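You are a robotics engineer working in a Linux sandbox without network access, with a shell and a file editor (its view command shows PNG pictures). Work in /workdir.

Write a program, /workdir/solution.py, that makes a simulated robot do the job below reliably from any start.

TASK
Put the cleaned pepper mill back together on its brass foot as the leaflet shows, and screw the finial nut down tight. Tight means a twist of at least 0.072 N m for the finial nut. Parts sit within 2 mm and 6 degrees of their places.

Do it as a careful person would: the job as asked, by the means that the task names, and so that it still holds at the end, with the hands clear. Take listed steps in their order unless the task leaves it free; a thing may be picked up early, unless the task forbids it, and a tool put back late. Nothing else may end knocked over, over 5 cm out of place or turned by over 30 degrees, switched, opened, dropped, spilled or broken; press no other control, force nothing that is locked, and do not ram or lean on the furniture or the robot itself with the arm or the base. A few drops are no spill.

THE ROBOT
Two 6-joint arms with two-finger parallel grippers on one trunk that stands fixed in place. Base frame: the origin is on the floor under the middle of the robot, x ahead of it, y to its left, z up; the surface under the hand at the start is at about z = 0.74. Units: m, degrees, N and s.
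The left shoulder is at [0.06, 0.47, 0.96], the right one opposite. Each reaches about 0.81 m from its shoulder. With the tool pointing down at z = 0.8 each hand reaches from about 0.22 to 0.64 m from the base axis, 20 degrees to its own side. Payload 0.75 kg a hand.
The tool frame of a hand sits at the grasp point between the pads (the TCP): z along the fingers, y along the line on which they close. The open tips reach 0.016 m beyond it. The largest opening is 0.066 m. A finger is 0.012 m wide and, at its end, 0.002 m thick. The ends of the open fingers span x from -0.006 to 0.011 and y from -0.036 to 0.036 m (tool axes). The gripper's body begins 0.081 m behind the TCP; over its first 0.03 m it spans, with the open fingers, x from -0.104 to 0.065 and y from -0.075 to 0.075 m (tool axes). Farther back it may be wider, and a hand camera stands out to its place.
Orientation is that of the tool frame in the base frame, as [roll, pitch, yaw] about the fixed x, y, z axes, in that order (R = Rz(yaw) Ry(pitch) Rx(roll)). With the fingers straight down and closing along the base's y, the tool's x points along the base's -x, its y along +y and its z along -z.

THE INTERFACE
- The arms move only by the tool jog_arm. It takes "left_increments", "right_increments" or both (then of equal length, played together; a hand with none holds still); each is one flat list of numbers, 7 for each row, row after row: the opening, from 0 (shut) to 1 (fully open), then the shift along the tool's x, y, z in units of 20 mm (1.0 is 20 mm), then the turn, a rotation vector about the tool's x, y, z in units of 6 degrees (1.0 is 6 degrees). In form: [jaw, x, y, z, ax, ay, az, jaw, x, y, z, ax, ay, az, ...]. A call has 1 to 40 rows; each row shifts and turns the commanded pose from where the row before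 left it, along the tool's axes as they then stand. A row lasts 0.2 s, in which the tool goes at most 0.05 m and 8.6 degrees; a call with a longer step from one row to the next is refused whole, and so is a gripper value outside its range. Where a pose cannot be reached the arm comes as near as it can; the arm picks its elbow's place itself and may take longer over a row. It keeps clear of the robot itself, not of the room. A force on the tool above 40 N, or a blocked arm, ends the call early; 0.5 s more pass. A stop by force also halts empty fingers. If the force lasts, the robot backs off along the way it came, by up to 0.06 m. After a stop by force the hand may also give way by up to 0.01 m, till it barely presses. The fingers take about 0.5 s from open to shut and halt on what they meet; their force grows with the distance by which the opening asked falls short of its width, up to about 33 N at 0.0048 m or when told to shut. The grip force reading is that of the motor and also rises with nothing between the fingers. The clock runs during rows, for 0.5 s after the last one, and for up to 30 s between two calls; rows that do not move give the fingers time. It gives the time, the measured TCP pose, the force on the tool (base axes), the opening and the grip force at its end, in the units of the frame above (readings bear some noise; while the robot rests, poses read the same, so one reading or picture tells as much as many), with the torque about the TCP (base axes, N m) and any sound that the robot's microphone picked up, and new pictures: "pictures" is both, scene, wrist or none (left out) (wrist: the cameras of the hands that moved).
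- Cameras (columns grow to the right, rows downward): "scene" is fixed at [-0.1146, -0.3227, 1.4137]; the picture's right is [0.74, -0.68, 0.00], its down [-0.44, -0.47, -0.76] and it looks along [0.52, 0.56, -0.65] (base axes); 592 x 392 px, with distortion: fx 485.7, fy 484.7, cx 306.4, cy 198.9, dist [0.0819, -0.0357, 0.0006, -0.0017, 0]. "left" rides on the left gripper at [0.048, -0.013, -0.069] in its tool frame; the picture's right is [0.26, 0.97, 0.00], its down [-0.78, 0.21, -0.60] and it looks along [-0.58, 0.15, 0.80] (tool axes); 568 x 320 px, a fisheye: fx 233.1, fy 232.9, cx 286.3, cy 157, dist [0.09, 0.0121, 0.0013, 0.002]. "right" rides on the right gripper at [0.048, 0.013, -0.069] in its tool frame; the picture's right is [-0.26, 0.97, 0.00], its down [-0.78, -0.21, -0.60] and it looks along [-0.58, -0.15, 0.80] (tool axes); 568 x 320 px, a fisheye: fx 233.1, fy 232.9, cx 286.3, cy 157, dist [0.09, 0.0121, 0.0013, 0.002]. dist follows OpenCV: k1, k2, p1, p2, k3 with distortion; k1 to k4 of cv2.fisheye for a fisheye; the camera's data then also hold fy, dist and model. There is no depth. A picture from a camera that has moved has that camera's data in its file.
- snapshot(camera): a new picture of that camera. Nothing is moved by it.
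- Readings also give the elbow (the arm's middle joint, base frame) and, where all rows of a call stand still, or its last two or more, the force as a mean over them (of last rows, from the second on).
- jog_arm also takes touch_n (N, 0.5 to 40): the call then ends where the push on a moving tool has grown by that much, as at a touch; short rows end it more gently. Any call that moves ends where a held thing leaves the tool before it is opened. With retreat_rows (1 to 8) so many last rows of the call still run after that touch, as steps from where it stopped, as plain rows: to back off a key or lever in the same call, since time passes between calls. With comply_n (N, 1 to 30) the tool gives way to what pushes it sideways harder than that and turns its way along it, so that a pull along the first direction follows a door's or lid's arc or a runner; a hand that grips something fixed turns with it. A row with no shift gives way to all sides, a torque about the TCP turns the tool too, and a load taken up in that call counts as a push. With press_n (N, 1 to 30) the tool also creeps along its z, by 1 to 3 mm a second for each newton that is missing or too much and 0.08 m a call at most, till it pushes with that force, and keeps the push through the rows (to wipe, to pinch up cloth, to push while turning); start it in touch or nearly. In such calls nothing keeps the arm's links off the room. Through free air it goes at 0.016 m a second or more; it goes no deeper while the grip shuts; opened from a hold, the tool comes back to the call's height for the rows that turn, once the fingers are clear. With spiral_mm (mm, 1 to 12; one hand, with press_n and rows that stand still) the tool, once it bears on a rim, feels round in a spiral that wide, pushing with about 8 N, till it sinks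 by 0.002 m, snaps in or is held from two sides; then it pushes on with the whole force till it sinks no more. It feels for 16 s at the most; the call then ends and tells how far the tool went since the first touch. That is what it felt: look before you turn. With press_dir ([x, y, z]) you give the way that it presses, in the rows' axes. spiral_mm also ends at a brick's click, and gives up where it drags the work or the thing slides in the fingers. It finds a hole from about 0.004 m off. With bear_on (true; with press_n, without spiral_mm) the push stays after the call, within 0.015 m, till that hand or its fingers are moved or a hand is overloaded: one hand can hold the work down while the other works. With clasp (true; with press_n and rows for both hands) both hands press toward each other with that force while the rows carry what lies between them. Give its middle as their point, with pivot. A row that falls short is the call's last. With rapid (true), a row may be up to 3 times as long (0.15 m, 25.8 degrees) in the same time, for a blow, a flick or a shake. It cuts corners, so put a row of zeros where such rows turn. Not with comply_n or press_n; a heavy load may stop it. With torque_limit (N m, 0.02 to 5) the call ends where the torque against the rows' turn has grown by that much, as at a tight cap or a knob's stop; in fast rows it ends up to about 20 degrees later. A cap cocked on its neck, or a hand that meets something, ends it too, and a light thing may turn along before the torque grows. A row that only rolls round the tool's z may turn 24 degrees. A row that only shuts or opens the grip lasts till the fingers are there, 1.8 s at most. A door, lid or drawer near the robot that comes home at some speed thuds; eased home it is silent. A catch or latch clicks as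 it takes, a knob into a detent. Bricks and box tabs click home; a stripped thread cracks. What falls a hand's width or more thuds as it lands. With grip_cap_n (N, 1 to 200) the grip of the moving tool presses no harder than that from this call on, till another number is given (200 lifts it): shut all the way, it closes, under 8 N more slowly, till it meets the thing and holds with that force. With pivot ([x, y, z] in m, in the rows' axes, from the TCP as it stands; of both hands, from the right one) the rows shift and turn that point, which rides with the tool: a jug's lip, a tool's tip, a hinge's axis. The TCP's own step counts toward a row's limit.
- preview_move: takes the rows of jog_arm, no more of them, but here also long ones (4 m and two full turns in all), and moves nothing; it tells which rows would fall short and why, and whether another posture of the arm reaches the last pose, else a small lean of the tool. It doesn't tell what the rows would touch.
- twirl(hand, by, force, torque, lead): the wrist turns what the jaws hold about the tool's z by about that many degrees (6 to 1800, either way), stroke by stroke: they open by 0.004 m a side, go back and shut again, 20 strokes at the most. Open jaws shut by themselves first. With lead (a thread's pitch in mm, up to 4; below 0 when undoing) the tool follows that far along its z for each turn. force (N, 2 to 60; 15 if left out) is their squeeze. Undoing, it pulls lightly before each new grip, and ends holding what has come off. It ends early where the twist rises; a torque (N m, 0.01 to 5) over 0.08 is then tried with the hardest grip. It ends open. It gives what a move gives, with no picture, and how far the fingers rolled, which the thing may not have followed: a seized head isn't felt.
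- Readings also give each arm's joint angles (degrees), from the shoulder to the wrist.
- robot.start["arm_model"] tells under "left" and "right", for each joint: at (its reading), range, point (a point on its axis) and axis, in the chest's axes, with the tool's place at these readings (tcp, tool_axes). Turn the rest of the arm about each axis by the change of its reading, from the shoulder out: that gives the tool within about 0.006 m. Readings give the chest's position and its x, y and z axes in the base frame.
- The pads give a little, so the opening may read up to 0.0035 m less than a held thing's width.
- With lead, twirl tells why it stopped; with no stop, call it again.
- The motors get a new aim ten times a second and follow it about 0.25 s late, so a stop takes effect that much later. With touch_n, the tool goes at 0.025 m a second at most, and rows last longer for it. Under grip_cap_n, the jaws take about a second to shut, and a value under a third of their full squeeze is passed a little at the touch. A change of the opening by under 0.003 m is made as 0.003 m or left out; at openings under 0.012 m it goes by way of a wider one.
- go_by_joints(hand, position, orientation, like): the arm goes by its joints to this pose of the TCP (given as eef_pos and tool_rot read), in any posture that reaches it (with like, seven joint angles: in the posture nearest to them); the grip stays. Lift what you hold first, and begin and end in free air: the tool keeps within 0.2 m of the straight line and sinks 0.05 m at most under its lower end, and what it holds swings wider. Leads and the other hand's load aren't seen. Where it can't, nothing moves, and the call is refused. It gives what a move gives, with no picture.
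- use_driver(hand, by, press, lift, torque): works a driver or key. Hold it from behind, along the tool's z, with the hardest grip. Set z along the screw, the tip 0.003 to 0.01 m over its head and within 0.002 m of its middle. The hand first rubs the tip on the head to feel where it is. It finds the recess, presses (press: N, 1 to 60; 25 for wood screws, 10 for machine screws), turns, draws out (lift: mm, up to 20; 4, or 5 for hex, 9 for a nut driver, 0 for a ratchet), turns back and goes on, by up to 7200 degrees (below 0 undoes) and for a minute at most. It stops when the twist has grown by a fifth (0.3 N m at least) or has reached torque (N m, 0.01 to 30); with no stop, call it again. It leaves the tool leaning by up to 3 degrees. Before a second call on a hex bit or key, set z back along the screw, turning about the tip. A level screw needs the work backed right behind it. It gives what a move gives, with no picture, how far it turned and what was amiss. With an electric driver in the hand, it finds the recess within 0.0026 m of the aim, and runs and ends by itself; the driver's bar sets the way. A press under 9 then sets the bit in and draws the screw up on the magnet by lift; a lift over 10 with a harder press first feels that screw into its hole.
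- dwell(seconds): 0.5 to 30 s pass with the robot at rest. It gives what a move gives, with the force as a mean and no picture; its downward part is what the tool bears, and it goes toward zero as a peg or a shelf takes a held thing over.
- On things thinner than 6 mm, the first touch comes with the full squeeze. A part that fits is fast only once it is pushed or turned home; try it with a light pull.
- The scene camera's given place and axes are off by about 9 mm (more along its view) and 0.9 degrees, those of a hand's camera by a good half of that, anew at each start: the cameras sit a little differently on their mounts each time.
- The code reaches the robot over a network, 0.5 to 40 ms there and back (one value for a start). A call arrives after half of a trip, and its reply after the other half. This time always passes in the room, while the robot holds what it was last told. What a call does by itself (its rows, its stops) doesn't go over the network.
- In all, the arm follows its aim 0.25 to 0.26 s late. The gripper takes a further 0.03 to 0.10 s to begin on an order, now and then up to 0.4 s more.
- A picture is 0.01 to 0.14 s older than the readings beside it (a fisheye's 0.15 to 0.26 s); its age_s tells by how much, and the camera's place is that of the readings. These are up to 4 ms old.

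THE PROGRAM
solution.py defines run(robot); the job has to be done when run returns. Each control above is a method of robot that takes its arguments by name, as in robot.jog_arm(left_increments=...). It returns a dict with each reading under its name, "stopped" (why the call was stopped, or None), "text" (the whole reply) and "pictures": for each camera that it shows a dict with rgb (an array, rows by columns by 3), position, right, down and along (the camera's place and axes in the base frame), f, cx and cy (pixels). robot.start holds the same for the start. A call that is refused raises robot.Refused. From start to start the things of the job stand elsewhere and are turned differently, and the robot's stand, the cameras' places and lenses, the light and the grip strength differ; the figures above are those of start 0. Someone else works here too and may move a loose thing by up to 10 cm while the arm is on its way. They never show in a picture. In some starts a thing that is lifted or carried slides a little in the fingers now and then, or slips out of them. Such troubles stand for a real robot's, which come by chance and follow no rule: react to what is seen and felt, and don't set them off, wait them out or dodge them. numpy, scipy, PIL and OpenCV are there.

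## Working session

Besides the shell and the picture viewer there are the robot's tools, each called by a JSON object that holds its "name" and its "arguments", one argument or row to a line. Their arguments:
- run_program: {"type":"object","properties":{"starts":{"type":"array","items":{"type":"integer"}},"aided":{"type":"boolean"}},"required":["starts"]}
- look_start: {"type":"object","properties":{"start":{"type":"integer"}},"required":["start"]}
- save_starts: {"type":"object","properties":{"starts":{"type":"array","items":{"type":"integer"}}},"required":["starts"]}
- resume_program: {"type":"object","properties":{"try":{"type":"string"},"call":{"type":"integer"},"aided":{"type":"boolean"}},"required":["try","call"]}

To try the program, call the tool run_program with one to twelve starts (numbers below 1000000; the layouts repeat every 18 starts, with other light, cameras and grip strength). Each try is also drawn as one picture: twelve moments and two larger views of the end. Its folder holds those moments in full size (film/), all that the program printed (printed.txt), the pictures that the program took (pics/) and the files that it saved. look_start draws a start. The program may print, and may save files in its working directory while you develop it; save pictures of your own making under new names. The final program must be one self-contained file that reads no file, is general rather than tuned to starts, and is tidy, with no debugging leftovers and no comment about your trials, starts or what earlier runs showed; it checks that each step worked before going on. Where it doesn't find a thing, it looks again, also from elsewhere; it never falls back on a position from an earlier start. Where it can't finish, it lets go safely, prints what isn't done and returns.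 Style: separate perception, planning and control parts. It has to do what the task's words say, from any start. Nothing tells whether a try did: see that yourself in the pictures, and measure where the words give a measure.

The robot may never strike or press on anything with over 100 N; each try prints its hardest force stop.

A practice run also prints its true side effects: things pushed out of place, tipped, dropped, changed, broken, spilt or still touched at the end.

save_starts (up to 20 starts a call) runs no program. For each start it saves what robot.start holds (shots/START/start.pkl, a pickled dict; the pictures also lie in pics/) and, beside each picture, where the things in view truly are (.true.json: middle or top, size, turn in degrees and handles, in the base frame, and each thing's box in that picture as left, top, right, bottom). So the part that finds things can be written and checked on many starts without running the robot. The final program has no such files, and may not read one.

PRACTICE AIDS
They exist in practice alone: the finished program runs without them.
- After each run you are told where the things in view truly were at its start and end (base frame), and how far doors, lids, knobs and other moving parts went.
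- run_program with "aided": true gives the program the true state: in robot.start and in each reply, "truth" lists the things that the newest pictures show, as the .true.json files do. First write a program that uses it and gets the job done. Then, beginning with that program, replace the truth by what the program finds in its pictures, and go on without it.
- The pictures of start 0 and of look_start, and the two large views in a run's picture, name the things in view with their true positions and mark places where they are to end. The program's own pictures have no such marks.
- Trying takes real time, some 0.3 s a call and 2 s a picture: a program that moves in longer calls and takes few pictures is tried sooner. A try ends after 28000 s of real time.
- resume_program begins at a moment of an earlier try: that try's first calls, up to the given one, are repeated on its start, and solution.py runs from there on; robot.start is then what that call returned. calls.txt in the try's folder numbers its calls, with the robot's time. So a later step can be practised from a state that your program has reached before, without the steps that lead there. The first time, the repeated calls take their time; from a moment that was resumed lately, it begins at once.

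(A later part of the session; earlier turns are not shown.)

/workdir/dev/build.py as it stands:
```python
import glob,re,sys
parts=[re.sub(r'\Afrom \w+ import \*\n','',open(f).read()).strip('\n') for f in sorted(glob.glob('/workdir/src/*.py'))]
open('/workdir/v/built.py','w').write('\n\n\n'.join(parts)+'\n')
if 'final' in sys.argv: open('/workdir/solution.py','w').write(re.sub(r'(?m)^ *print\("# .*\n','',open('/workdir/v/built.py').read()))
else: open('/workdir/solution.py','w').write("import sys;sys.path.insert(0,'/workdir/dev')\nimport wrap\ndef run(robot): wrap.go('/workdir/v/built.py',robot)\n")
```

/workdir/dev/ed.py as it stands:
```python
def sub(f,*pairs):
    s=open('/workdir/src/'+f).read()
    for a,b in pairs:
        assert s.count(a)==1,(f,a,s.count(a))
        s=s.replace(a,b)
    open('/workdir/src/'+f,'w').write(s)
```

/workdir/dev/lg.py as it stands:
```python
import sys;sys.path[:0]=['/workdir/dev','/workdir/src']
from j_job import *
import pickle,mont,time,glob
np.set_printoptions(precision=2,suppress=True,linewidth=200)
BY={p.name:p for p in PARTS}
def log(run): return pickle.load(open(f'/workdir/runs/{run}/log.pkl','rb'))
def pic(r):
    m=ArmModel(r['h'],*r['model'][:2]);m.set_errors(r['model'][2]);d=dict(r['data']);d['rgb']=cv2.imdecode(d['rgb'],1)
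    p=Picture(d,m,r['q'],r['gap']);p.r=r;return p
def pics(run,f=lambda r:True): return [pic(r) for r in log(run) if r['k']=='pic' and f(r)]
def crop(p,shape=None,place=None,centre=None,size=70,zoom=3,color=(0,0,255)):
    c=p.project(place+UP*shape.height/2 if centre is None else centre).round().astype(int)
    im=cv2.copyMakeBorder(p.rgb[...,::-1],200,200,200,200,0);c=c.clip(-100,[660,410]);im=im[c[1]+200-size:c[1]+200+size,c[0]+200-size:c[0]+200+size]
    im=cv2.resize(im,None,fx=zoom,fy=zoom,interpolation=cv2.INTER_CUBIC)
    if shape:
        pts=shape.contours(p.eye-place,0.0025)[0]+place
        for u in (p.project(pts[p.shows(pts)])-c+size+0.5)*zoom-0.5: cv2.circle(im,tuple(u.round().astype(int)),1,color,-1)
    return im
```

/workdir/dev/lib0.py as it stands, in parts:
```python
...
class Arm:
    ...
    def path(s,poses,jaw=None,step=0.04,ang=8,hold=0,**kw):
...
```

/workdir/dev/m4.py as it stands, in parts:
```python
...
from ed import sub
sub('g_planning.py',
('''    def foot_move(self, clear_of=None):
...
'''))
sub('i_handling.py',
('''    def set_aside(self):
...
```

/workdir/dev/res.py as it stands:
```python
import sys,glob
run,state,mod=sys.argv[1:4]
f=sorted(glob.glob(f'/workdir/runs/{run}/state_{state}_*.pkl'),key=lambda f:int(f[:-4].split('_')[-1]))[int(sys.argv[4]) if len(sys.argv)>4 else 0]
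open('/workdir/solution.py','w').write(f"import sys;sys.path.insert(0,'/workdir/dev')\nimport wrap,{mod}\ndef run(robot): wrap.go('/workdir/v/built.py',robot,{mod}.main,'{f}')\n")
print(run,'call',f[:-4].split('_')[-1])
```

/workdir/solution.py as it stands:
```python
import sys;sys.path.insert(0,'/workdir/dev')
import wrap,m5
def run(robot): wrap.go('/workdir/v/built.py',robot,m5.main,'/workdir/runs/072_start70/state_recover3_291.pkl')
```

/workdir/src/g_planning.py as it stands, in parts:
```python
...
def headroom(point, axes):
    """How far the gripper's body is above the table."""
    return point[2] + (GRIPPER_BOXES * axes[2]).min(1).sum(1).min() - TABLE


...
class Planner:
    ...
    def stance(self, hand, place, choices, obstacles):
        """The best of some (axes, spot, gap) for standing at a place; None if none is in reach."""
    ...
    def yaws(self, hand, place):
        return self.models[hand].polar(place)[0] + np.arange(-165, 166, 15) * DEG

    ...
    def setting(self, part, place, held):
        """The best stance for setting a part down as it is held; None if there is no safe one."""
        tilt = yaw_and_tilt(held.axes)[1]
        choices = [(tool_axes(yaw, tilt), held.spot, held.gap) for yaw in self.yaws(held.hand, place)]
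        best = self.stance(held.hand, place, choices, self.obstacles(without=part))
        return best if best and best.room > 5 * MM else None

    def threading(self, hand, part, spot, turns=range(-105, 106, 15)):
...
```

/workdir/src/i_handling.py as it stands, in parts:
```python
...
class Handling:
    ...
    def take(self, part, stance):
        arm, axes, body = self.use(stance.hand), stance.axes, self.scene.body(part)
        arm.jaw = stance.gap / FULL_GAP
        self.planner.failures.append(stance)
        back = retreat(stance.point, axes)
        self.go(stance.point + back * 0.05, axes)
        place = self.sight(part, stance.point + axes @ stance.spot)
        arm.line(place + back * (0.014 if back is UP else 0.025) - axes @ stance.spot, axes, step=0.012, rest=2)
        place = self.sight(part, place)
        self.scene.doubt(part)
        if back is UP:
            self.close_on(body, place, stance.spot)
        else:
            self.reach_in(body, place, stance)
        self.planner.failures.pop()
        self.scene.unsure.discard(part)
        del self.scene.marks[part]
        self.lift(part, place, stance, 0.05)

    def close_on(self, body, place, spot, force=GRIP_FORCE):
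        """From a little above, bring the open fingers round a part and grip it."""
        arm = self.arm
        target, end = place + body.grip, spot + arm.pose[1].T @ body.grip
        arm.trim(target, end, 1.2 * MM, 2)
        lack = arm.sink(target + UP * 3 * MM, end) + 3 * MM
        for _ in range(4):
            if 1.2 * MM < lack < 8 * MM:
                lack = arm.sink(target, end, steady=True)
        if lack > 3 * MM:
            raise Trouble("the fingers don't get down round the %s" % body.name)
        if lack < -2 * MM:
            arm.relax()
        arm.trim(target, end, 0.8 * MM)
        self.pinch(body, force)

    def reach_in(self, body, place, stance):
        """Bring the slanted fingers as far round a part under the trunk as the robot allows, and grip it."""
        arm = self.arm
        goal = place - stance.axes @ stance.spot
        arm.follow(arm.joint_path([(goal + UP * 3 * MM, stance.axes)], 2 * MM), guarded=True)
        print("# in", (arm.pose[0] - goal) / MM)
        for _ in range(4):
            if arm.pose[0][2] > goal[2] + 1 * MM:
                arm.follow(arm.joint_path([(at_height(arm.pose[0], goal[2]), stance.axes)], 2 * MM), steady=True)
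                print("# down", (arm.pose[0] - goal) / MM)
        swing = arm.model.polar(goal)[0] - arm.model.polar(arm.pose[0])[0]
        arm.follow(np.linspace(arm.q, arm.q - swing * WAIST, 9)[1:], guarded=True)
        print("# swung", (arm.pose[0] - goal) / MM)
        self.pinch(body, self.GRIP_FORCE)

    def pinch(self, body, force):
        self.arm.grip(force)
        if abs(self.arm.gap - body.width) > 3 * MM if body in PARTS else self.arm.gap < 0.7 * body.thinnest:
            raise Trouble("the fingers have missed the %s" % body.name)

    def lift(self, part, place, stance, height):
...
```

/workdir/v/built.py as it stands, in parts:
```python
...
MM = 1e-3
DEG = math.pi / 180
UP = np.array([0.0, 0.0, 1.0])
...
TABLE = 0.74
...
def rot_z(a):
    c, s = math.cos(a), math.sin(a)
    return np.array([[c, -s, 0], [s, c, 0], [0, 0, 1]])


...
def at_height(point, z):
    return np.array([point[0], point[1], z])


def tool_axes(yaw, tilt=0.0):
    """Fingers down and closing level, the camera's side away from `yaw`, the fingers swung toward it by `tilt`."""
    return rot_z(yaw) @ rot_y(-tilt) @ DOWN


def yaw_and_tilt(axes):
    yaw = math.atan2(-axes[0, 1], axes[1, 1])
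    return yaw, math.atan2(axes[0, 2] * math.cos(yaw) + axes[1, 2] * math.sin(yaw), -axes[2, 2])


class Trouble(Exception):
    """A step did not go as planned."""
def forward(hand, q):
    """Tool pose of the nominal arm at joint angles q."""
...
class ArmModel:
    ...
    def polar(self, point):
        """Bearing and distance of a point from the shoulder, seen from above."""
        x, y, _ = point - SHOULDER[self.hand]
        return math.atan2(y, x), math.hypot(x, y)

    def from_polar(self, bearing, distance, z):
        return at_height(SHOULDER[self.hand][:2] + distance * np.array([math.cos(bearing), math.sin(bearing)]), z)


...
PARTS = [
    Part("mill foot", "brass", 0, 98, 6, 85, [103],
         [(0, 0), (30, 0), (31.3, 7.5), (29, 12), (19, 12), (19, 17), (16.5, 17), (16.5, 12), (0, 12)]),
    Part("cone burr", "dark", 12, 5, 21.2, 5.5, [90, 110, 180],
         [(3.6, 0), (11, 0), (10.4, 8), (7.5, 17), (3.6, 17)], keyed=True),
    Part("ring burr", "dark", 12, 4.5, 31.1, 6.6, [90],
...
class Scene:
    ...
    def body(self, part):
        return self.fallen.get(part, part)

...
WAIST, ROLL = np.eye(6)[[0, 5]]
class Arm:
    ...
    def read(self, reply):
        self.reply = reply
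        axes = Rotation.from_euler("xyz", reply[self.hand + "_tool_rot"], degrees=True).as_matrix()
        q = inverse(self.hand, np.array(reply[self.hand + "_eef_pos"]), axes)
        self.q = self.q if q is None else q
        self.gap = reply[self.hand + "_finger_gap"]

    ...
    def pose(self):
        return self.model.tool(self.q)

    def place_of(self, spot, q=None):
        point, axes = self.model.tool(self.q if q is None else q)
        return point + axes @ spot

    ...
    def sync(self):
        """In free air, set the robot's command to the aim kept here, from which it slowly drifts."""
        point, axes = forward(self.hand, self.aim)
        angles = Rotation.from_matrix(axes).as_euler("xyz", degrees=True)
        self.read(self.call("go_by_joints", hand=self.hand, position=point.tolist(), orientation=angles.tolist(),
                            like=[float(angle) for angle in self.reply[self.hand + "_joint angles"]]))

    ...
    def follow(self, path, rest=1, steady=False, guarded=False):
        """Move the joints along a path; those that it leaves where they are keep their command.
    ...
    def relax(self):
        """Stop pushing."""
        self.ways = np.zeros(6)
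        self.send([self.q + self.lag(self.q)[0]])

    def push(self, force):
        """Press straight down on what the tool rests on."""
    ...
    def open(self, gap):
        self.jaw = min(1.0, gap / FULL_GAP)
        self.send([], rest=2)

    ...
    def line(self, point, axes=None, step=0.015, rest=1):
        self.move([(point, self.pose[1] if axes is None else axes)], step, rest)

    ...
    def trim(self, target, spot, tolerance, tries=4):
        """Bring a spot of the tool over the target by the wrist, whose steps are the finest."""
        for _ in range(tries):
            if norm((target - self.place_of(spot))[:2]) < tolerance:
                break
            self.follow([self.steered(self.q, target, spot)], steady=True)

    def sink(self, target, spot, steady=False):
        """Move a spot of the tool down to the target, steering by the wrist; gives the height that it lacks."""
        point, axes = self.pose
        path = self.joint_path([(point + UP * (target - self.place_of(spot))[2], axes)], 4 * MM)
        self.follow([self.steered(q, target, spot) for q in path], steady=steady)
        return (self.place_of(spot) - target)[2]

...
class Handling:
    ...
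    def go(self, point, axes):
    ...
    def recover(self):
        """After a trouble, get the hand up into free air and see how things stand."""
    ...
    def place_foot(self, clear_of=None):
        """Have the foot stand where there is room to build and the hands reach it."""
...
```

View /workdir/runs/073_start70/film.png

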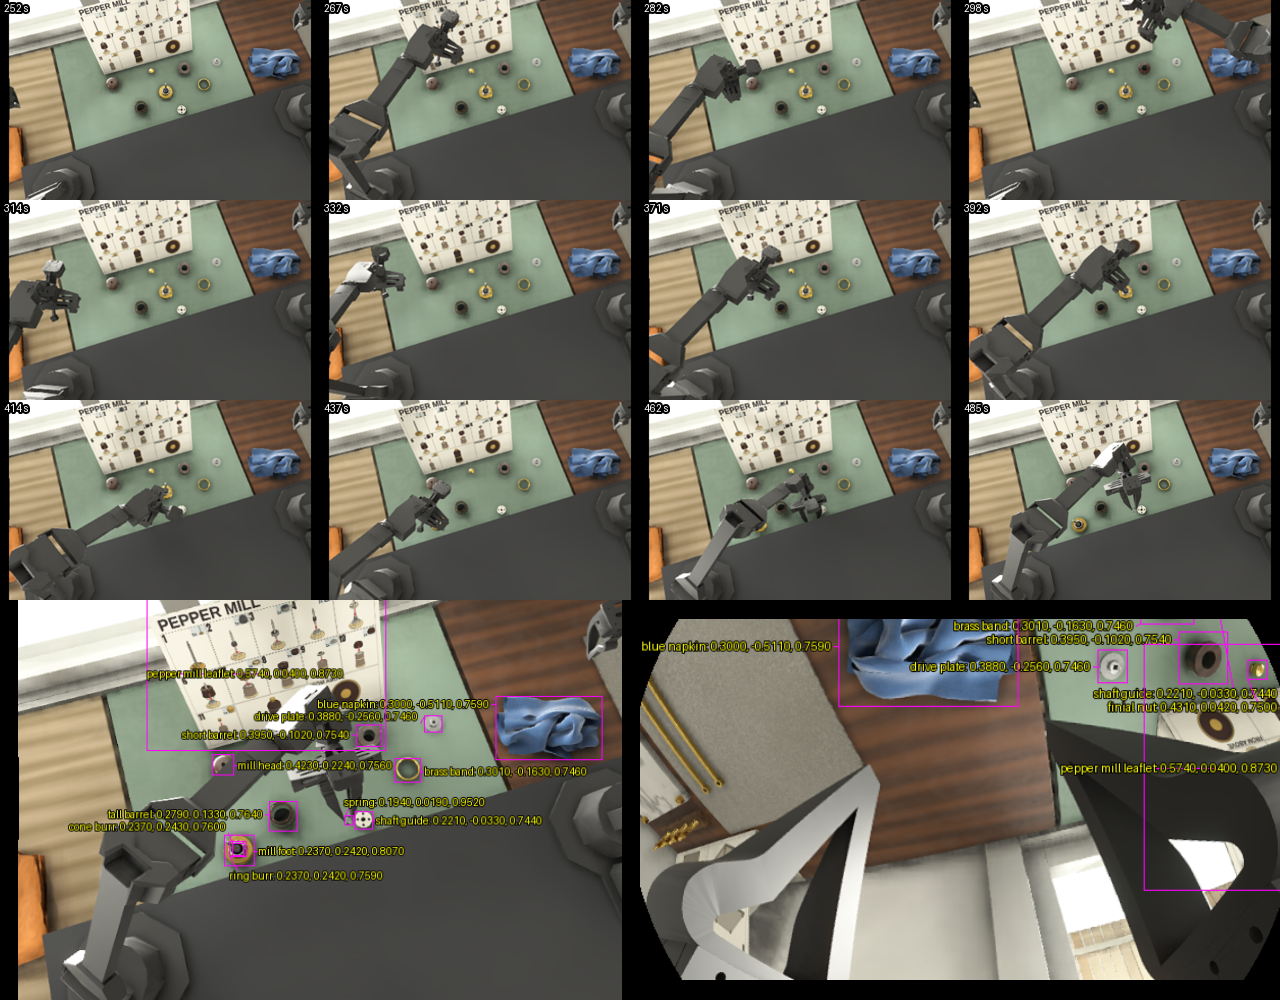

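```bash
cd /workdir && python - <<'E'
import sys;sys.path.insert(0,'dev')
from lg import *
np.set_printoptions(precision=1,suppress=True,linewidth=220)
L=log('073_start70')
for e in L:
    if e['k']=='move' and 453<e['t']<465:
        p,R=forward(e['h'],e['aim']);p2,R2=forward(e['h'],e['q']);p3,R3=e['pose']
        print(e['w'][-14:],'aim',(p+R@[.004,0,.016])*1e3,np.degrees(yaw_and_tilt(R)),'y',np.degrees(R[:,1])[[0,2]],'read',(p2+R2@[.004,0,.016])*1e3,np.degrees(yaw_and_tilt(R2)),'model',(p3+R3@[.004,0,.016])*1e3,np.degrees(e['aim']-e['q']).round(2).tolist())
ims=[cv2.resize(pic(e).rgb[...,::-1],None,fx=1.3,fy=1.3) for e in L if e['k']=='pic' and (e['t']<415 or 452<e['t']<480)]
cv2.imwrite('v/s70.png',np.vstack([np.hstack(ims[i:i+2]) for i in range(0,6,2)]))
E
```

```text
d_up/take/line aim [186.   23.1 765.9] [-180.    49.1] y [0.  1.2] read [188.3  24.5 761.6] [-180.    48.8] model [191.1  23.1 761.2] [0.11, -0.64, 0.57, 0.61, -0.07, -0.39]
/take/reach_in aim [177.6  21.4 759.8] [179.9  48.8] y [-0.1  1.4] read [180.6  24.8 754.2] [-179.9   48.9] model [183.2  23.3 753.9] [0.38, -0.87, 0.48, 0.5, -0.35, -0.44]
/take/reach_in aim [186.4  16.6 756.2] [-179.3   48.6] y [0.7 2.7] read [183.   20.7 751. ] [-179.7   48.4] model [185.7  19.2 750.8] [-0.33, -0.24, -0.58, 0.66, 0.17, -0.39]
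/take/reach_in aim [186.3  16.9 751.8] [-178.9   49.5] y [1.1 1.2] read [182.1  22.2 744.3] [-179.3   49.5] model [184.9  20.7 744. ] [-0.25, -0.35, -1.05, 0.44, 0.53, 0.27]
/take/reach_in aim [171.6  13.1 751.8] [179.3  49.5] y [-0.7  1.2] read [175.   20.  744.6] [179.8  49.7] model [177.8  18.5 744.3] [0.71, -0.46, -0.85, 0.3, 0.32, 0.3]
_in/pinch/grip aim [171.6  13.1 751.8] [179.3  49.5] y [-0.7  1.2] read [174.1  19.3 745.4] [179.6  49.8] model [176.8  17.8 745.1] [0.57, -0.54, -0.55, 0.31, 0.02, 0.06]
```

View /workdir/v/s70.png

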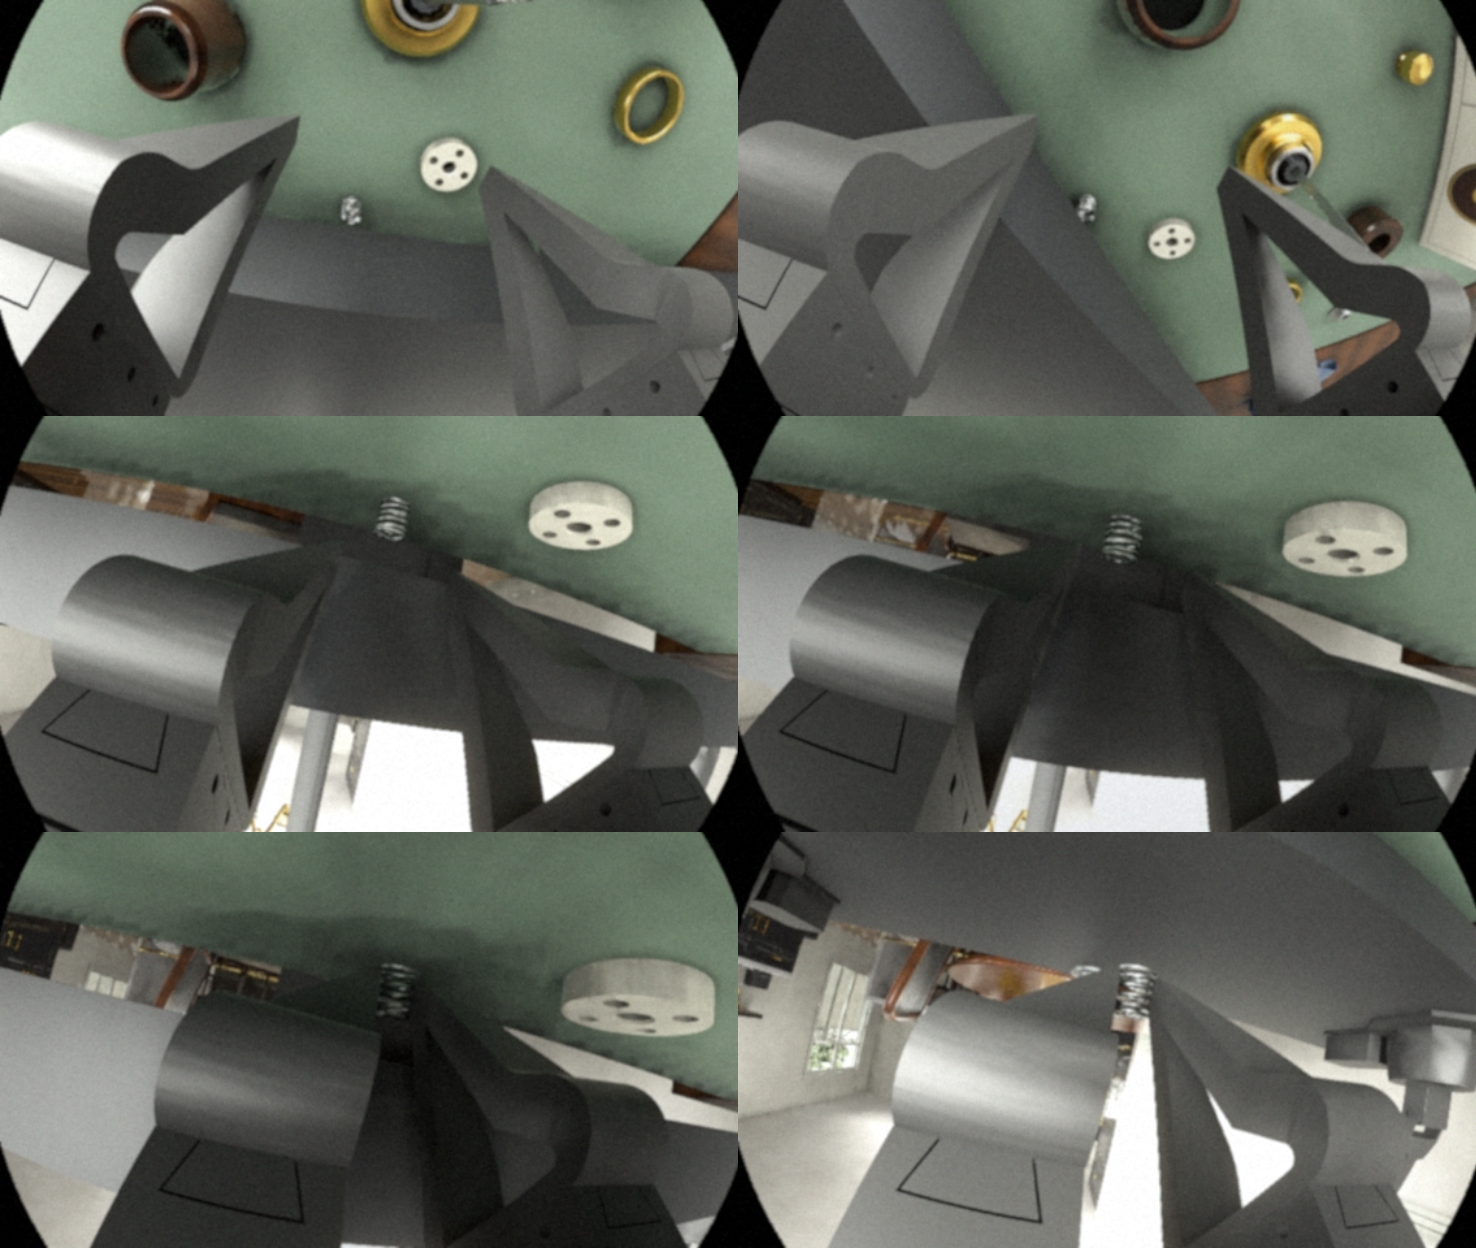

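```bash
cd /workdir && cat > dev/m6.py <<'E'
import sys,re;sys.path.insert(0,'/workdir/dev')
from ed import sub
s=open('/workdir/src/i_handling.py').read()
a=s.index('    def close_on(');b=s.index('    def pinch(')
s=s[:a]+'''    def close_on(self, body, place, spot, force=GRIP_FORCE):
        """From a little above, bring the open fingers round a part and grip it."""
        self.get_down(body, place, spot)
        self.pinch(body, force)

    def reach_in(self, body, place, spot):
        """Swing the slanted fingers as far round a part under the trunk as the robot allows, and grip it."""
        arm = self.arm
        bearing, distance = arm.model.polar(place)
        swing = math.copysign(0.02 / distance, bearing)
        start, axes = arm.model.from_polar(bearing - swing, distance, TABLE), rot_z(-swing) @ arm.pose[1]
        arm.line(start + UP * 8 * MM - axes @ spot, axes, step=0.005)
        self.get_down(body, start, spot)
        print("# down", (arm.place_of(spot) - start) / MM)
        arm.push(0)
        print("# eased", (arm.place_of(spot) - start) / MM)
        rest = arm.model.polar(place)[0] - arm.model.polar(arm.place_of(spot))[0]
        arm.follow(np.linspace(arm.q, arm.q - rest * WAIST, 21)[1:], guarded=True)
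        print("# swung", (arm.place_of(spot) - place) / MM)
        self.pinch(body, self.GRIP_FORCE)

    def get_down(self, body, place, spot):
        arm = self.arm
        target, end = place + body.grip, spot + arm.pose[1].T @ body.grip
        arm.trim(target, end, 1.2 * MM, 2)
        lack = arm.sink(target + UP * 3 * MM, end) + 3 * MM
        for _ in range(4):
            if 1.2 * MM < lack < 8 * MM:
                lack = arm.sink(target, end, steady=True)
        if lack > 3 * MM:
            raise Trouble("the fingers don't get down round the %s" % body.name)
        if lack < -2 * MM:
            arm.relax()
        arm.trim(target, end, 0.8 * MM)

'''+s[b:]
open('/workdir/src/i_handling.py','w').write(s)
sub('i_handling.py',
('(0.014 if back is UP else 0.025)','(0.014 if back is UP else 0.03)'),
('''        if back is UP:
            self.close_on(body, place, stance.spot)
        else:
            self.reach_in(body, place, stance)
''','''        (self.close_on if back is UP else self.reach_in)(body, place, stance.spot)
'''))
sub('g_planning.py',
('''        tilt = yaw_and_tilt(held.axes)[1]
        choices = [(tool_axes(yaw, tilt), held.spot, held.gap) for yaw in self.yaws(held.hand, place)]
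''','''        tilt = yaw_and_tilt(held.axes)[1]
        drop = max(0, 9 * MM - headroom(place - held.axes @ held.spot, held.axes))
        spot = held.spot - held.axes.T @ UP * drop
        choices = [(tool_axes(yaw, tilt), spot, held.gap) for yaw in self.yaws(held.hand, place)]
'''))
E
python dev/m6.py && python dev/build.py && python dev/res.py 072_start70 recover3 m5
```

```text
072_start70 call 291
```

{"name": "resume_program", "arguments": {
  "try": "072_start70",
  "call": 291,
  "aided": true
}}

```text
start 70: the program ran to its end; ended at 504 s after 85 calls; force stops 0; side effects: none; picture: runs/074_start70/film.png
truly, at the start (base frame, m): mill foot middle [0.296, 0.292, 0.807], turned 155.0 degrees; cone burr middle [0.219, 0.223, 0.749], turned 89.0 degrees; ring burr middle [0.344, 0.15, 0.747], turned -90.0 degrees; spring middle [0.217, 0.06, 0.748], turned 144.0 degrees; shaft guide middle [0.221, -0.033, 0.744], turned 74.0 degrees; tall barrel middle [0.279, 0.133, 0.764], turned 100.0 degrees; brass band middle [0.301, -0.163, 0.746], turned 91.0 degrees; short barrel middle [0.395, -0.102, 0.754], turned 176.0 degrees; drive plate middle [0.388, -0.256, 0.746], turned -105.0 degrees; mill head middle [0.423, 0.224, 0.756], turned 178.0 degrees; finial nut middle [0.431, 0.042, 0.75], turned 151.0 degrees; pepper mill leaflet middle [0.574, 0.04, 0.873], turned -90.0 degrees
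truly, at the end (base frame, m): mill foot middle [0.237, 0.242, 0.807], turned 128.0 degrees; cone burr middle [0.237, 0.242, 0.76], turned -143.0 degrees; ring burr middle [0.238, 0.241, 0.759], turned -152.0 degrees; spring middle [0.163, 0.033, 0.748], turned 159.0 degrees; shaft guide middle [0.221, -0.033, 0.744], turned 74.0 degrees; tall barrel middle [0.279, 0.133, 0.764], turned 100.0 degrees; brass band middle [0.301, -0.163, 0.746], turned 91.0 degrees; short barrel middle [0.395, -0.102, 0.754], turned 176.0 degrees; drive plate middle [0.388, -0.256, 0.746], turned -105.0 degrees; mill head middle [0.423, 0.224, 0.756], turned 178.0 degrees; finial nut middle [0.431, 0.042, 0.75], turned 151.0 degrees; blue napkin middle [0.3, -0.511, 0.759], its own corners [[0.216, -0.513, 0.75], [0.294, -0.619, 0.742], [0.342, -0.412, 0.76], [0.27, -0.393, 0.743]], 21% lying open; pepper mill leaflet middle [0.574, 0.04, 0.873], turned -90.0 degrees
469 Trying again, since the fingers have missed the spring.
  ! 491 fit/fetch/stand_up/take/line ["left hand out of reach, approached as far as the arm can: row 2 (row 2: the arm would meet the robot's body; s"]
491 Trying again, since the left arm stopped: out of reach.
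  ! 504 fit/fetch/stand_up/take/line ["left hand out of reach, approached as far as the arm can: row 2 (row 2: the arm would meet the robot's body; s"]
ENDED Trouble('the left arm stopped: out of reach') [('move', 1510), ('follow', 1446), ('_send', 29), ('send', 1428)]
calls 376
```

```bash
cd /workdir && cat runs/074_start70/trace.txt; cat > dev/m7.py <<'E'
import sys;sys.path.insert(0,'dev')
from lg import *
np.set_printoptions(precision=1,suppress=True,linewidth=220)
L=log(sys.argv[1]);t0,t1=map(float,sys.argv[2:4]);name=sys.argv[4]
for e in L:
    if not t0<e['t']<t1: continue
    if e['k']=='move':
        p,R=forward(e['h'],e['aim']);p2,R2=forward(e['h'],e['q']);p3,R3=e['pose']
        print('%.0f'%e['t'],e['w'][-14:].ljust(14),'aim',(p+R@[.004,0,.016])*1e3,np.degrees(yaw_and_tilt(R)),'read',(p2+R2@[.004,0,.016])*1e3,'model',(p3+R3@[.004,0,.016])*1e3,np.degrees(yaw_and_tilt(R3)),np.degrees(e['aim']-e['q']).round(2).tolist(),e['gap'])
    else: print('   pic',e['marks'].get(name,np.zeros(3))*1e3,e['truth'].get(name,{}).get('centre'),e['fallen'])
E
python dev/m7.py 074_start70 450 480 spring
```

```text
403 # examine spring
414 # take mill foot left yaw -61 tilt 0 room 50 at [32.  1.]
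432 # set_down left yaw -52 tilt 0 room 21 at [24. 24.]
444 # take spring left yaw -178 tilt 50 room 6 at [18.  3.]
461 # down [ 0.5  0.4 -0.2]
462 # eased [ 0.9  0.4 -1.7]
467 # swung [18.5  7.2 -3. ]
469 Trying again, since the fingers have missed the spring.
477 # examine spring
482 # take spring left yaw -177 tilt 50 room 6 at [17.  3.]
491 Trying again, since the left arm stopped: out of reach.
498 # take spring left yaw -177 tilt 50 room 6 at [17.  3.]
450 /stand_up/take aim [203.3  25.1 953.7] [-179.7   48.7] read [204.9  29.7 944.5] model [206.   29.9 944.6] [-177.6   49.7] [0.33, -0.39, -1.24, 0.56, 0.28, -0.02] 0.0366
453 /stand_up/take aim [204.   24.7 783.9] [179.9  48.5] read [202.   32.8 777.7] model [204.7  31.5 777.3] [-177.5   49.6] [0.28, 0.04, -1.79, 0.25, 0.41, -0.1] 0.0366
   pic [174.9  27.4 740. ] [0.174, 0.027, 0.748] {'spring': (1.5707963267948966, 0.5235987755982988)}
455 d_up/take/line aim [188.1  26.5 769.3] [-180.    49.2] read [190.3  30.5 765.5] model [193.  29. 765.] [-177.5   49.7] [0.37, -0.16, -0.49, 0.4, 0.22, 0.03] 0.0366
   pic [174.9  27.4 740. ] [0.174, 0.027, 0.748] {'spring': (1.5707963267948966, 0.5235987755982988)}
456 /reach_in/line aim [192.1  26.1 770.1] [-177.1   48.1] read [185.8  32.4 754.4] model [188.4  30.8 753.9] [-175.3   49.5] [-0.35, -1.91, -0.15, 0.34, 0.0, -0.16] 0.0366
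457 /get_down/sink aim [193.   28.1 753.6] [-177.5   47.8] read [186.8  33.4 747.3] model [189.5  31.7 746.8] [-175.5   49. ] [-0.34, -0.46, -0.9, 0.12, 0.03, -0.1] 0.0366
458 /get_down/trim aim [192.6  26.9 754.1] [-177.4   48. ] read [187.2  32.6 746. ] model [189.9  30.9 745.5] [-175.5   49. ] [-0.29, -0.64, -0.84, 0.28, 0.18, -0.15] 0.0366
459 /get_down/trim aim [191.9  26.4 754.9] [-177.4   48.3] read [187.3  32.4 746. ] model [190.   30.7 745.5] [-175.5   49. ] [-0.29, -0.67, -0.76, 0.56, 0.28, -0.31] 0.0366
460 /get_down/trim aim [191.1  26.3 755.8] [-177.4   48.6] read [187.   31.3 746.9] model [189.7  29.6 746.5] [-175.2   49.2] [-0.25, -0.57, -0.91, 0.38, 0.65, -0.21] 0.0366
461 /get_down/trim aim [191.4  28.7 755.3] [-177.4   48.4] read [187.   32.7 746.7] model [189.7  31.  746.3] [-175.5   49.2] [-0.26, -0.62, -0.83, 0.12, 0.65, 0.47] 0.0366
462 /reach_in/push aim [187.8  31.5 749.5] [-177.7   48.4] read [187.3  32.7 745.2] model [190.   31.  744.7] [-175.3   49. ] [-0.0, -0.45, -0.08, 0.07, 0.31, 0.02] 0.0366
467 /take/reach_in aim [170.6  26.9 749.5] [-179.9   48.4] read [185.7  33.9 744. ] model [188.4  32.1 743.5] [-175.5   49.1] [2.1, -0.52, -0.27, 0.16, 0.29, 0.03] 0.0366
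469 _in/pinch/grip aim [170.6  26.9 749.5] [-179.9   48.4] read [173.6  31.6 744.3] model [176.3  29.8 743.7] [-177.2   49.3] [0.6, -0.53, -0.3, 0.17, 0.04, 0.05] 0.0
470 recover/relax  aim [177.1  26.  754.3] [-179.5   47.9] read [173.6  31.6 744.2] model [176.3  29.8 743.6] [-177.2   49.3] [0.0, -1.18, -0.39, -0.0, 0.01, 0.01] 0.0
471 recover/open   aim [177.1  26.  754.3] [-179.5   47.9] read [174.4  34.3 744.4] model [177.   32.6 743.8] [-177.3   49.3] [0.18, -0.98, -0.78, 0.3, -0.12, 0.01] 0.0312
476 recover        aim [217.5  32.1 966.1] [-178.6   47. ] read [216.9  36.5 946.2] model [217.9  36.7 946.5] [-176.9   49.1] [0.19, -1.72, -1.49, 0.33, 0.3, 0.43] 0.0321
   pic [174.9  27.4 740. ] [0.163, 0.033, 0.748] {'spring': (1.5707963267948966, 0.5235987755982988)}
479 p/examine/view aim [248.3  17.9 963.3] [172.4  -1.9] read [250.   19.3 946.9] model [249.1  20.1 944.5] [174.6  -0.1] [0.34, -1.81, -0.19, -0.2, 0.09, 0.31] 0.066
```

```bash
cd /workdir && python - <<'E'
import sys;sys.path.insert(0,'/workdir/dev')
from ed import sub
sub('i_handling.py',
('''        start, axes = arm.model.from_polar(bearing - swing, distance, TABLE), rot_z(-swing) @ arm.pose[1]
        arm.line(start + UP * 8 * MM - axes @ spot, axes, step=0.005)
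''','''        start = arm.model.from_polar(bearing - swing, distance, TABLE + max(2 * MM, 7 * MM - body.lowest_grip))
        axes = rot_z(-swing) @ arm.pose[1]
        arm.line(start + UP * 6 * MM - axes @ spot, axes, step=0.005)
'''),
('''        self.pinch(body, self.GRIP_FORCE)
''','''        if abs(arm.aim[0] - arm.q[0]) > 1.3 * DEG:
            raise Trouble("the fingers drag on their way to the %s" % body.name)
        self.pinch(body, self.GRIP_FORCE)
'''))
E
python dev/build.py && python dev/res.py 072_start70 recover3 m5
```

```text
072_start70 call 291
```

{"name": "resume_program", "arguments": {
  "try": "072_start70",
  "call": 291,
  "aided": true
}}

```text
start 70: the program ran to its end; ended at 502 s after 72 calls; force stops 0; side effects: none; picture: runs/075_start70/film.png
truly, at the start (base frame, m): mill foot middle [0.296, 0.292, 0.807], turned 155.0 degrees; cone burr middle [0.219, 0.223, 0.749], turned 89.0 degrees; ring burr middle [0.344, 0.15, 0.747], turned -90.0 degrees; spring middle [0.217, 0.06, 0.748], turned 144.0 degrees; shaft guide middle [0.221, -0.033, 0.744], turned 74.0 degrees; tall barrel middle [0.279, 0.133, 0.764], turned 100.0 degrees; brass band middle [0.301, -0.163, 0.746], turned 91.0 degrees; short barrel middle [0.395, -0.102, 0.754], turned 176.0 degrees; drive plate middle [0.388, -0.256, 0.746], turned -105.0 degrees; mill head middle [0.423, 0.224, 0.756], turned 178.0 degrees; finial nut middle [0.431, 0.042, 0.75], turned 151.0 degrees; pepper mill leaflet middle [0.574, 0.04, 0.873], turned -90.0 degrees
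truly, at the end (base frame, m): mill foot middle [0.238, 0.242, 0.807], turned 128.0 degrees; cone burr middle [0.238, 0.243, 0.76], turned -143.0 degrees; ring burr middle [0.238, 0.242, 0.759], turned -152.0 degrees; spring middle [0.155, 0.027, 0.748], turned 80.0 degrees; shaft guide middle [0.221, -0.033, 0.744], turned 74.0 degrees; tall barrel middle [0.279, 0.133, 0.764], turned 100.0 degrees; brass band middle [0.301, -0.163, 0.746], turned 91.0 degrees; short barrel middle [0.395, -0.102, 0.754], turned 176.0 degrees; drive plate middle [0.388, -0.256, 0.746], turned -105.0 degrees; mill head middle [0.423, 0.224, 0.756], turned 178.0 degrees; finial nut middle [0.431, 0.042, 0.75], turned 151.0 degrees; folded orange t-shirt middle [0.262, 0.715, 0.771], turned -89.0 degrees; pepper mill leaflet middle [0.574, 0.04, 0.873], turned -90.0 degrees; folded orange t-shirt middle [0.265, 0.719, 0.75], turned -91.0 degrees
465 Trying again, since the fingers have missed the spring.
  ! 499 fit/fetch/stand_up/take/line ["right hand out of reach, approached as far as the arm can: row 2 (row 2: the arm would meet the robot's body; "]
499 Trying again, since the right arm stopped: out of reach.
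  ! 502 recover ["right hand out of reach, approached as far as the arm can: row 1 (row 1: the arm would meet the robot's body; "]
ENDED Trouble('the right arm stopped: out of reach') [('move', 1510), ('follow', 1446), ('_send', 29), ('send', 1428)]
calls 363
```

```bash
cd /workdir && cat runs/075_start70/trace.txt; python dev/m7.py 075_start70 450 505 spring | cut -c1-220
```

```text
403 # examine spring
414 # take mill foot left yaw -61 tilt 0 room 50 at [32.  1.]
432 # set_down left yaw -52 tilt 0 room 22 at [24. 24.]
444 # take spring left yaw -177 tilt 50 room 6 at [18.  3.]
459 # down [0.4 0.3 1.2]
461 # eased [ 0.7 -0.  -0.7]
463 # swung [13.9  6.4  2.7]
465 Trying again, since the fingers have missed the spring.
473 # examine spring
478 # take spring right yaw 178 tilt 50 room 4 at [16.  3.]
499 Trying again, since the right arm stopped: out of reach.
451 /stand_up/take aim [204.3  25.  953.6] [-179.6   48.6] read [205.7  29.3 944.4] model [206.5  29.3 944.5] [-177.3   49.6] [0.32, -0.2, -1.51, 0.57, 0.63, 0.07] 0.0318
454 /stand_up/take aim [204.9  24.4 783.8] [179.9  48.5] read [203.6  30.9 778.8] model [206.   29.6 778.5] [-177.5   49.4] [0.26, 0.12, -1.6, 0.17, 0.51, 0.14] 0.0318
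   pic [175.5  27.1 740. ] [0.174, 0.027, 0.748] {'spring': (1.5707963267948966, 0.15707963267948963)}
455 d_up/take/line aim [187.8  26.  769.2] [-179.9   49.2] read [188.7  29.3 765.3] model [191.   27.9 764.9] [-177.6   49.7] [0.18, -0.25, -0.32, 0.39, 0.14, -0.06] 0.0318
   pic [175.5  27.1 740. ] [0.174, 0.027, 0.748] {'spring': (1.5707963267948966, 0.15707963267948963)}
456 /reach_in/line aim [188.9  26.4 773. ] [-177.2   48.1] read [185.   32.3 756.8] model [187.2  30.7 756.3] [-175.4   49.1] [-0.3, -2.1, 0.4, 0.8, -0.12, -0.6] 0.0318
457 /get_down/trim aim [187.   27.5 774.9] [-177.5   48.8] read [181.8  33.9 759.2] model [184.1  32.3 758.7] [-175.5   50. ] [-0.3, -1.84, -0.2, 0.48, 0.16, -0.27] 0.0318
458 /get_down/trim aim [190.3  26.8 771.5] [-177.7   47.5] read [183.7  32.9 757.2] model [186.   31.3 756.8] [-175.8   49.3] [-0.27, -1.85, -0.18, -0.01, -0.21, 0.01] 0.0318
459 /get_down/sink aim [188.8  27.3 760.4] [-177.9   48.3] read [183.8  32.8 753.1] model [186.1  31.2 752.6] [-176.    49.2] [-0.27, -0.53, -0.84, 0.33, 0.14, 0.13] 0.0318
461 /reach_in/push aim [184.5  31.7 755.9] [-178.3   48.4] read [184.   32.5 751.3] model [186.4  30.9 750.8] [-175.9   48.9] [-0.05, -0.46, -0.06, 0.1, 0.41, -0.01] 0.0318
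463 /take/reach_in aim [174.2  28.9 755.9] [-179.7   48.4] read [178.   33.6 749.7] model [180.3  32.  749.1] [-176.6   49. ] [0.64, -0.46, -0.5, 0.26, 0.46, 0.02] 0.0318
465 _in/pinch/grip aim [174.2  28.9 755.9] [-179.7   48.4] read [176.6  34.9 749.7] model [178.9  33.3 749.1] [-176.9   49.4] [0.59, -0.61, -0.46, 0.28, -0.01, 0.04] 0.0
466 recover/relax  aim [180.1  29.5 759.5] [-179.3   48. ] read [176.9  34.7 749.2] model [179.2  33.1 748.7] [-176.8   49.3] [0.01, -1.17, -0.4, 0.01, 0.13, -0.05] 0.0
467 recover/open   aim [180.1  29.5 759.5] [-179.3   48. ] read [177.   34.7 749.1] model [179.3  33.  748.6] [-176.8   49.3] [0.04, -1.15, -0.48, -0.05, 0.23, 0.02] 0.0321
472 recover        aim [220.   33.5 966.1] [-178.2   47. ] read [220.2  37.  944. ] model [220.9  36.8 944.3] [-176.4   49.2] [0.18, -2.17, -1.09, 0.37, 0.28, 0.49] 0.0321
   pic [175.5  27.1 740. ] [0.155, 0.027, 0.748] {'spring': (1.5707963267948966, 0.15707963267948963)}
476 p/examine/view aim [249.3  17.8 963.6] [172.4  -2. ] read [250.6  19.1 947.2] model [249.4  19.8 944.5] [174.8  -0.2] [0.2, -1.83, -0.15, 0.0, 0.02, -0.01] 0.066
478 p/examine/view aim [247.8  16.6 791.4] [171.5  -0.8] read [247.2  19.7 786.9] model [247.6  20.7 784.3] [174.5   0.1] [0.06, -0.31, -0.4, 0.03, 0.11, -0.18] 0.066
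   pic [175.5  27.1 740. ] [0.155, 0.027, 0.748] {'spring': (1.5707963267948966, 0.15707963267948963)}
487 /take/use/park aim [ 323.8  502.8 1032.2] [-1.6  0.6] read [ 323.3  501.  1027. ] model [ 324.   499.8 1023.7] [-0.1 -0.1] [-0.45, -0.64, -0.44, 0.07, 0.08, 0.23] 0.066
489 /take/use/park aim [ 330.3  502.4 1034. ] [-2.2  1.2] read [ 326.2  500.4 1027.5] model [ 326.8  499.2 1024.3] [-0.1  0.1] [-0.3, -0.24, -1.03, -0.05, -0.13, -0.19] 0.066
495 /stand_up/take aim [188.6  27.3 955.4] [179.6  48.8] read [189.2  24.  946.3] model [189.7  24.3 945.7] [178.5  49.7] [-0.16, -0.03, -1.82, -0.53, 0.55, -0.7] 0.0339
498 /stand_up/take aim [194.9  28.6 786. ] [179.7  48.5] read [190.7  23.  777.5] model [191.6  23.6 776.5] [178.6  49.7] [0.17, -0.57, -0.93, -0.26, -0.11, 0.05] 0.0339
   pic [160.3  25.6 740. ] [0.155, 0.027, 0.748] {'spring': (1.5707963267948966, 1.5707963267948966)}
499 d_up/take/line aim [185.4  28.3 783.4] [179.7  48.2] read [182.2  22.7 770.6] model [183.1  23.4 769.6] [178.3  49.7] [0.0, -1.3, -0.49, 0.0, 0.0, 0.0] 0.0339
500 recover/relax  aim [185.4  28.3 783.4] [179.7  48.2] read [182.2  22.7 770.8] model [183.1  23.3 769.8] [178.4  49.7] [0.01, -1.33, -0.37, -0.04, -0.11, -0.01] 0.0339
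501 recover/open   aim [185.4  28.3 783.4] [179.7  48.2] read [182.1  22.7 770.9] model [183.   23.4 769.9] [178.4  49.7] [0.02, -1.29, -0.45, -0.02, -0.07, -0.09] 0.0459
502 recover        aim [185.3  29.  789.3] [179.9  48.1] read [182.1  23.6 776.5] model [183.   24.2 775.5] [178.6  49.6] [0.0, -1.3, -0.49, 0.0, 0.0, 0.0] 0.0459
```

```bash
cd /workdir && cat > dev/m8.py <<'E'
import numpy as np,math
def main(G,job):
    globals().update({k:v for k,v in G.items() if k not in('main','print','__name__')})
    job.recover();job.place_foot(clear_of=PARTS[3]);arm=job.arm
    corner=np.array([0.01,0,0.016])
    for tilt in (50,56,62,68):
        axes=tool_axes(math.pi,tilt*DEG);tip=np.array([0.225,0.03,TABLE+0.045])
        if tilt==50: job.go(tip-axes@corner,axes)
        else: arm.line(tip-axes@corner,axes,step=0.01)
        arm.sync();out=[]
        for h in np.arange(36,-6,-3)*MM:
            arm.sink(at_height(tip,TABLE+h),corner)
            z=arm.place_of(corner)[2]-TABLE;out.append('%.0f:%.1f/%.1f/f%.0f'%(h*1e3,z*1e3,np.degrees(yaw_and_tilt(arm.pose[1])[1]),arm.reply[arm.hand+'_ft_force'][2]))
            if z>h+7*MM: break
        print(tilt,' '.join(out),flush=True);arm.relax();arm.line(tip-axes@corner,axes,step=0.01)
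E
python dev/res.py 072_start70 recover3 m8
```

```text
072_start70 call 291
```

{"name": "resume_program", "arguments": {
  "try": "072_start70",
  "call": 291,
  "aided": true
}}

```text
start 70: the program ran to its end; ended at 494 s after 79 calls; force stops 0; side effects: none; picture: runs/076_start70/film.png
truly, at the start (base frame, m): mill foot middle [0.296, 0.292, 0.807], turned 155.0 degrees; cone burr middle [0.219, 0.223, 0.749], turned 89.0 degrees; ring burr middle [0.344, 0.15, 0.747], turned -90.0 degrees; spring middle [0.217, 0.06, 0.748], turned 144.0 degrees; shaft guide middle [0.221, -0.033, 0.744], turned 74.0 degrees; tall barrel middle [0.279, 0.133, 0.764], turned 100.0 degrees; brass band middle [0.301, -0.163, 0.746], turned 91.0 degrees; short barrel middle [0.395, -0.102, 0.754], turned 176.0 degrees; drive plate middle [0.388, -0.256, 0.746], turned -105.0 degrees; mill head middle [0.423, 0.224, 0.756], turned 178.0 degrees; finial nut middle [0.431, 0.042, 0.75], turned 151.0 degrees; pepper mill leaflet middle [0.574, 0.04, 0.873], turned -90.0 degrees
truly, at the end (base frame, m): mill foot middle [0.237, 0.242, 0.807], turned 127.0 degrees; cone burr middle [0.237, 0.242, 0.76], turned -143.0 degrees; ring burr middle [0.237, 0.242, 0.759], turned -152.0 degrees; shaft guide middle [0.221, -0.033, 0.744], turned 74.0 degrees; tall barrel middle [0.279, 0.133, 0.764], turned 100.0 degrees; brass band middle [0.301, -0.163, 0.746], turned 91.0 degrees; short barrel middle [0.395, -0.102, 0.754], turned 176.0 degrees; drive plate middle [0.388, -0.256, 0.746], turned -105.0 degrees; mill head middle [0.423, 0.224, 0.756], turned 178.0 degrees; finial nut middle [0.431, 0.042, 0.75], turned 151.0 degrees; blue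 napkin middle [0.3, -0.511, 0.759], its own corners [[0.216, -0.513, 0.75], [0.294, -0.619, 0.742], [0.342, -0.412, 0.76], [0.27, -0.393, 0.743]], 21% lying open; pepper mill leaflet middle [0.574, 0.04, 0.873], turned -90.0 degrees
50 36:35.8/49.4/f4 33:33.0/49.7/f4 30:29.1/49.8/f4 27:25.9/49.8/f4 24:22.1/49.8/f4 21:18.5/49.8/f4 18:16.0/49.6/f3 15:13.4/49.7/f3 12:10.5/49.1/f1 9:8.6/49.5/f4 6:5.8/49.1/f4 3:2.3/49.3/f3 0:-0.8/49.3/f6 -3:-0.9/49.3/f8
56 36:33.9/55.7/f5 33:32.0/55.9/f4 30:28.8/55.9/f5 27:27.3/55.7/f4 24:23.5/56.0/f5 21:20.7/55.7/f5 18:17.2/55.8/f4 15:15.2/56.0/f4 12:12.4/56.1/f5 9:7.6/56.1/f6 6:5.3/56.4/f5 3:1.0/56.5/f6 0:-0.4/56.6/f7 -3:-0.4/57.0/f7
ENDED Trouble("a move leaves the left arm's reach") [('go', 72), ('main', 12), ('sink', 1534), ('joint_path', 1506)]
calls 370
```

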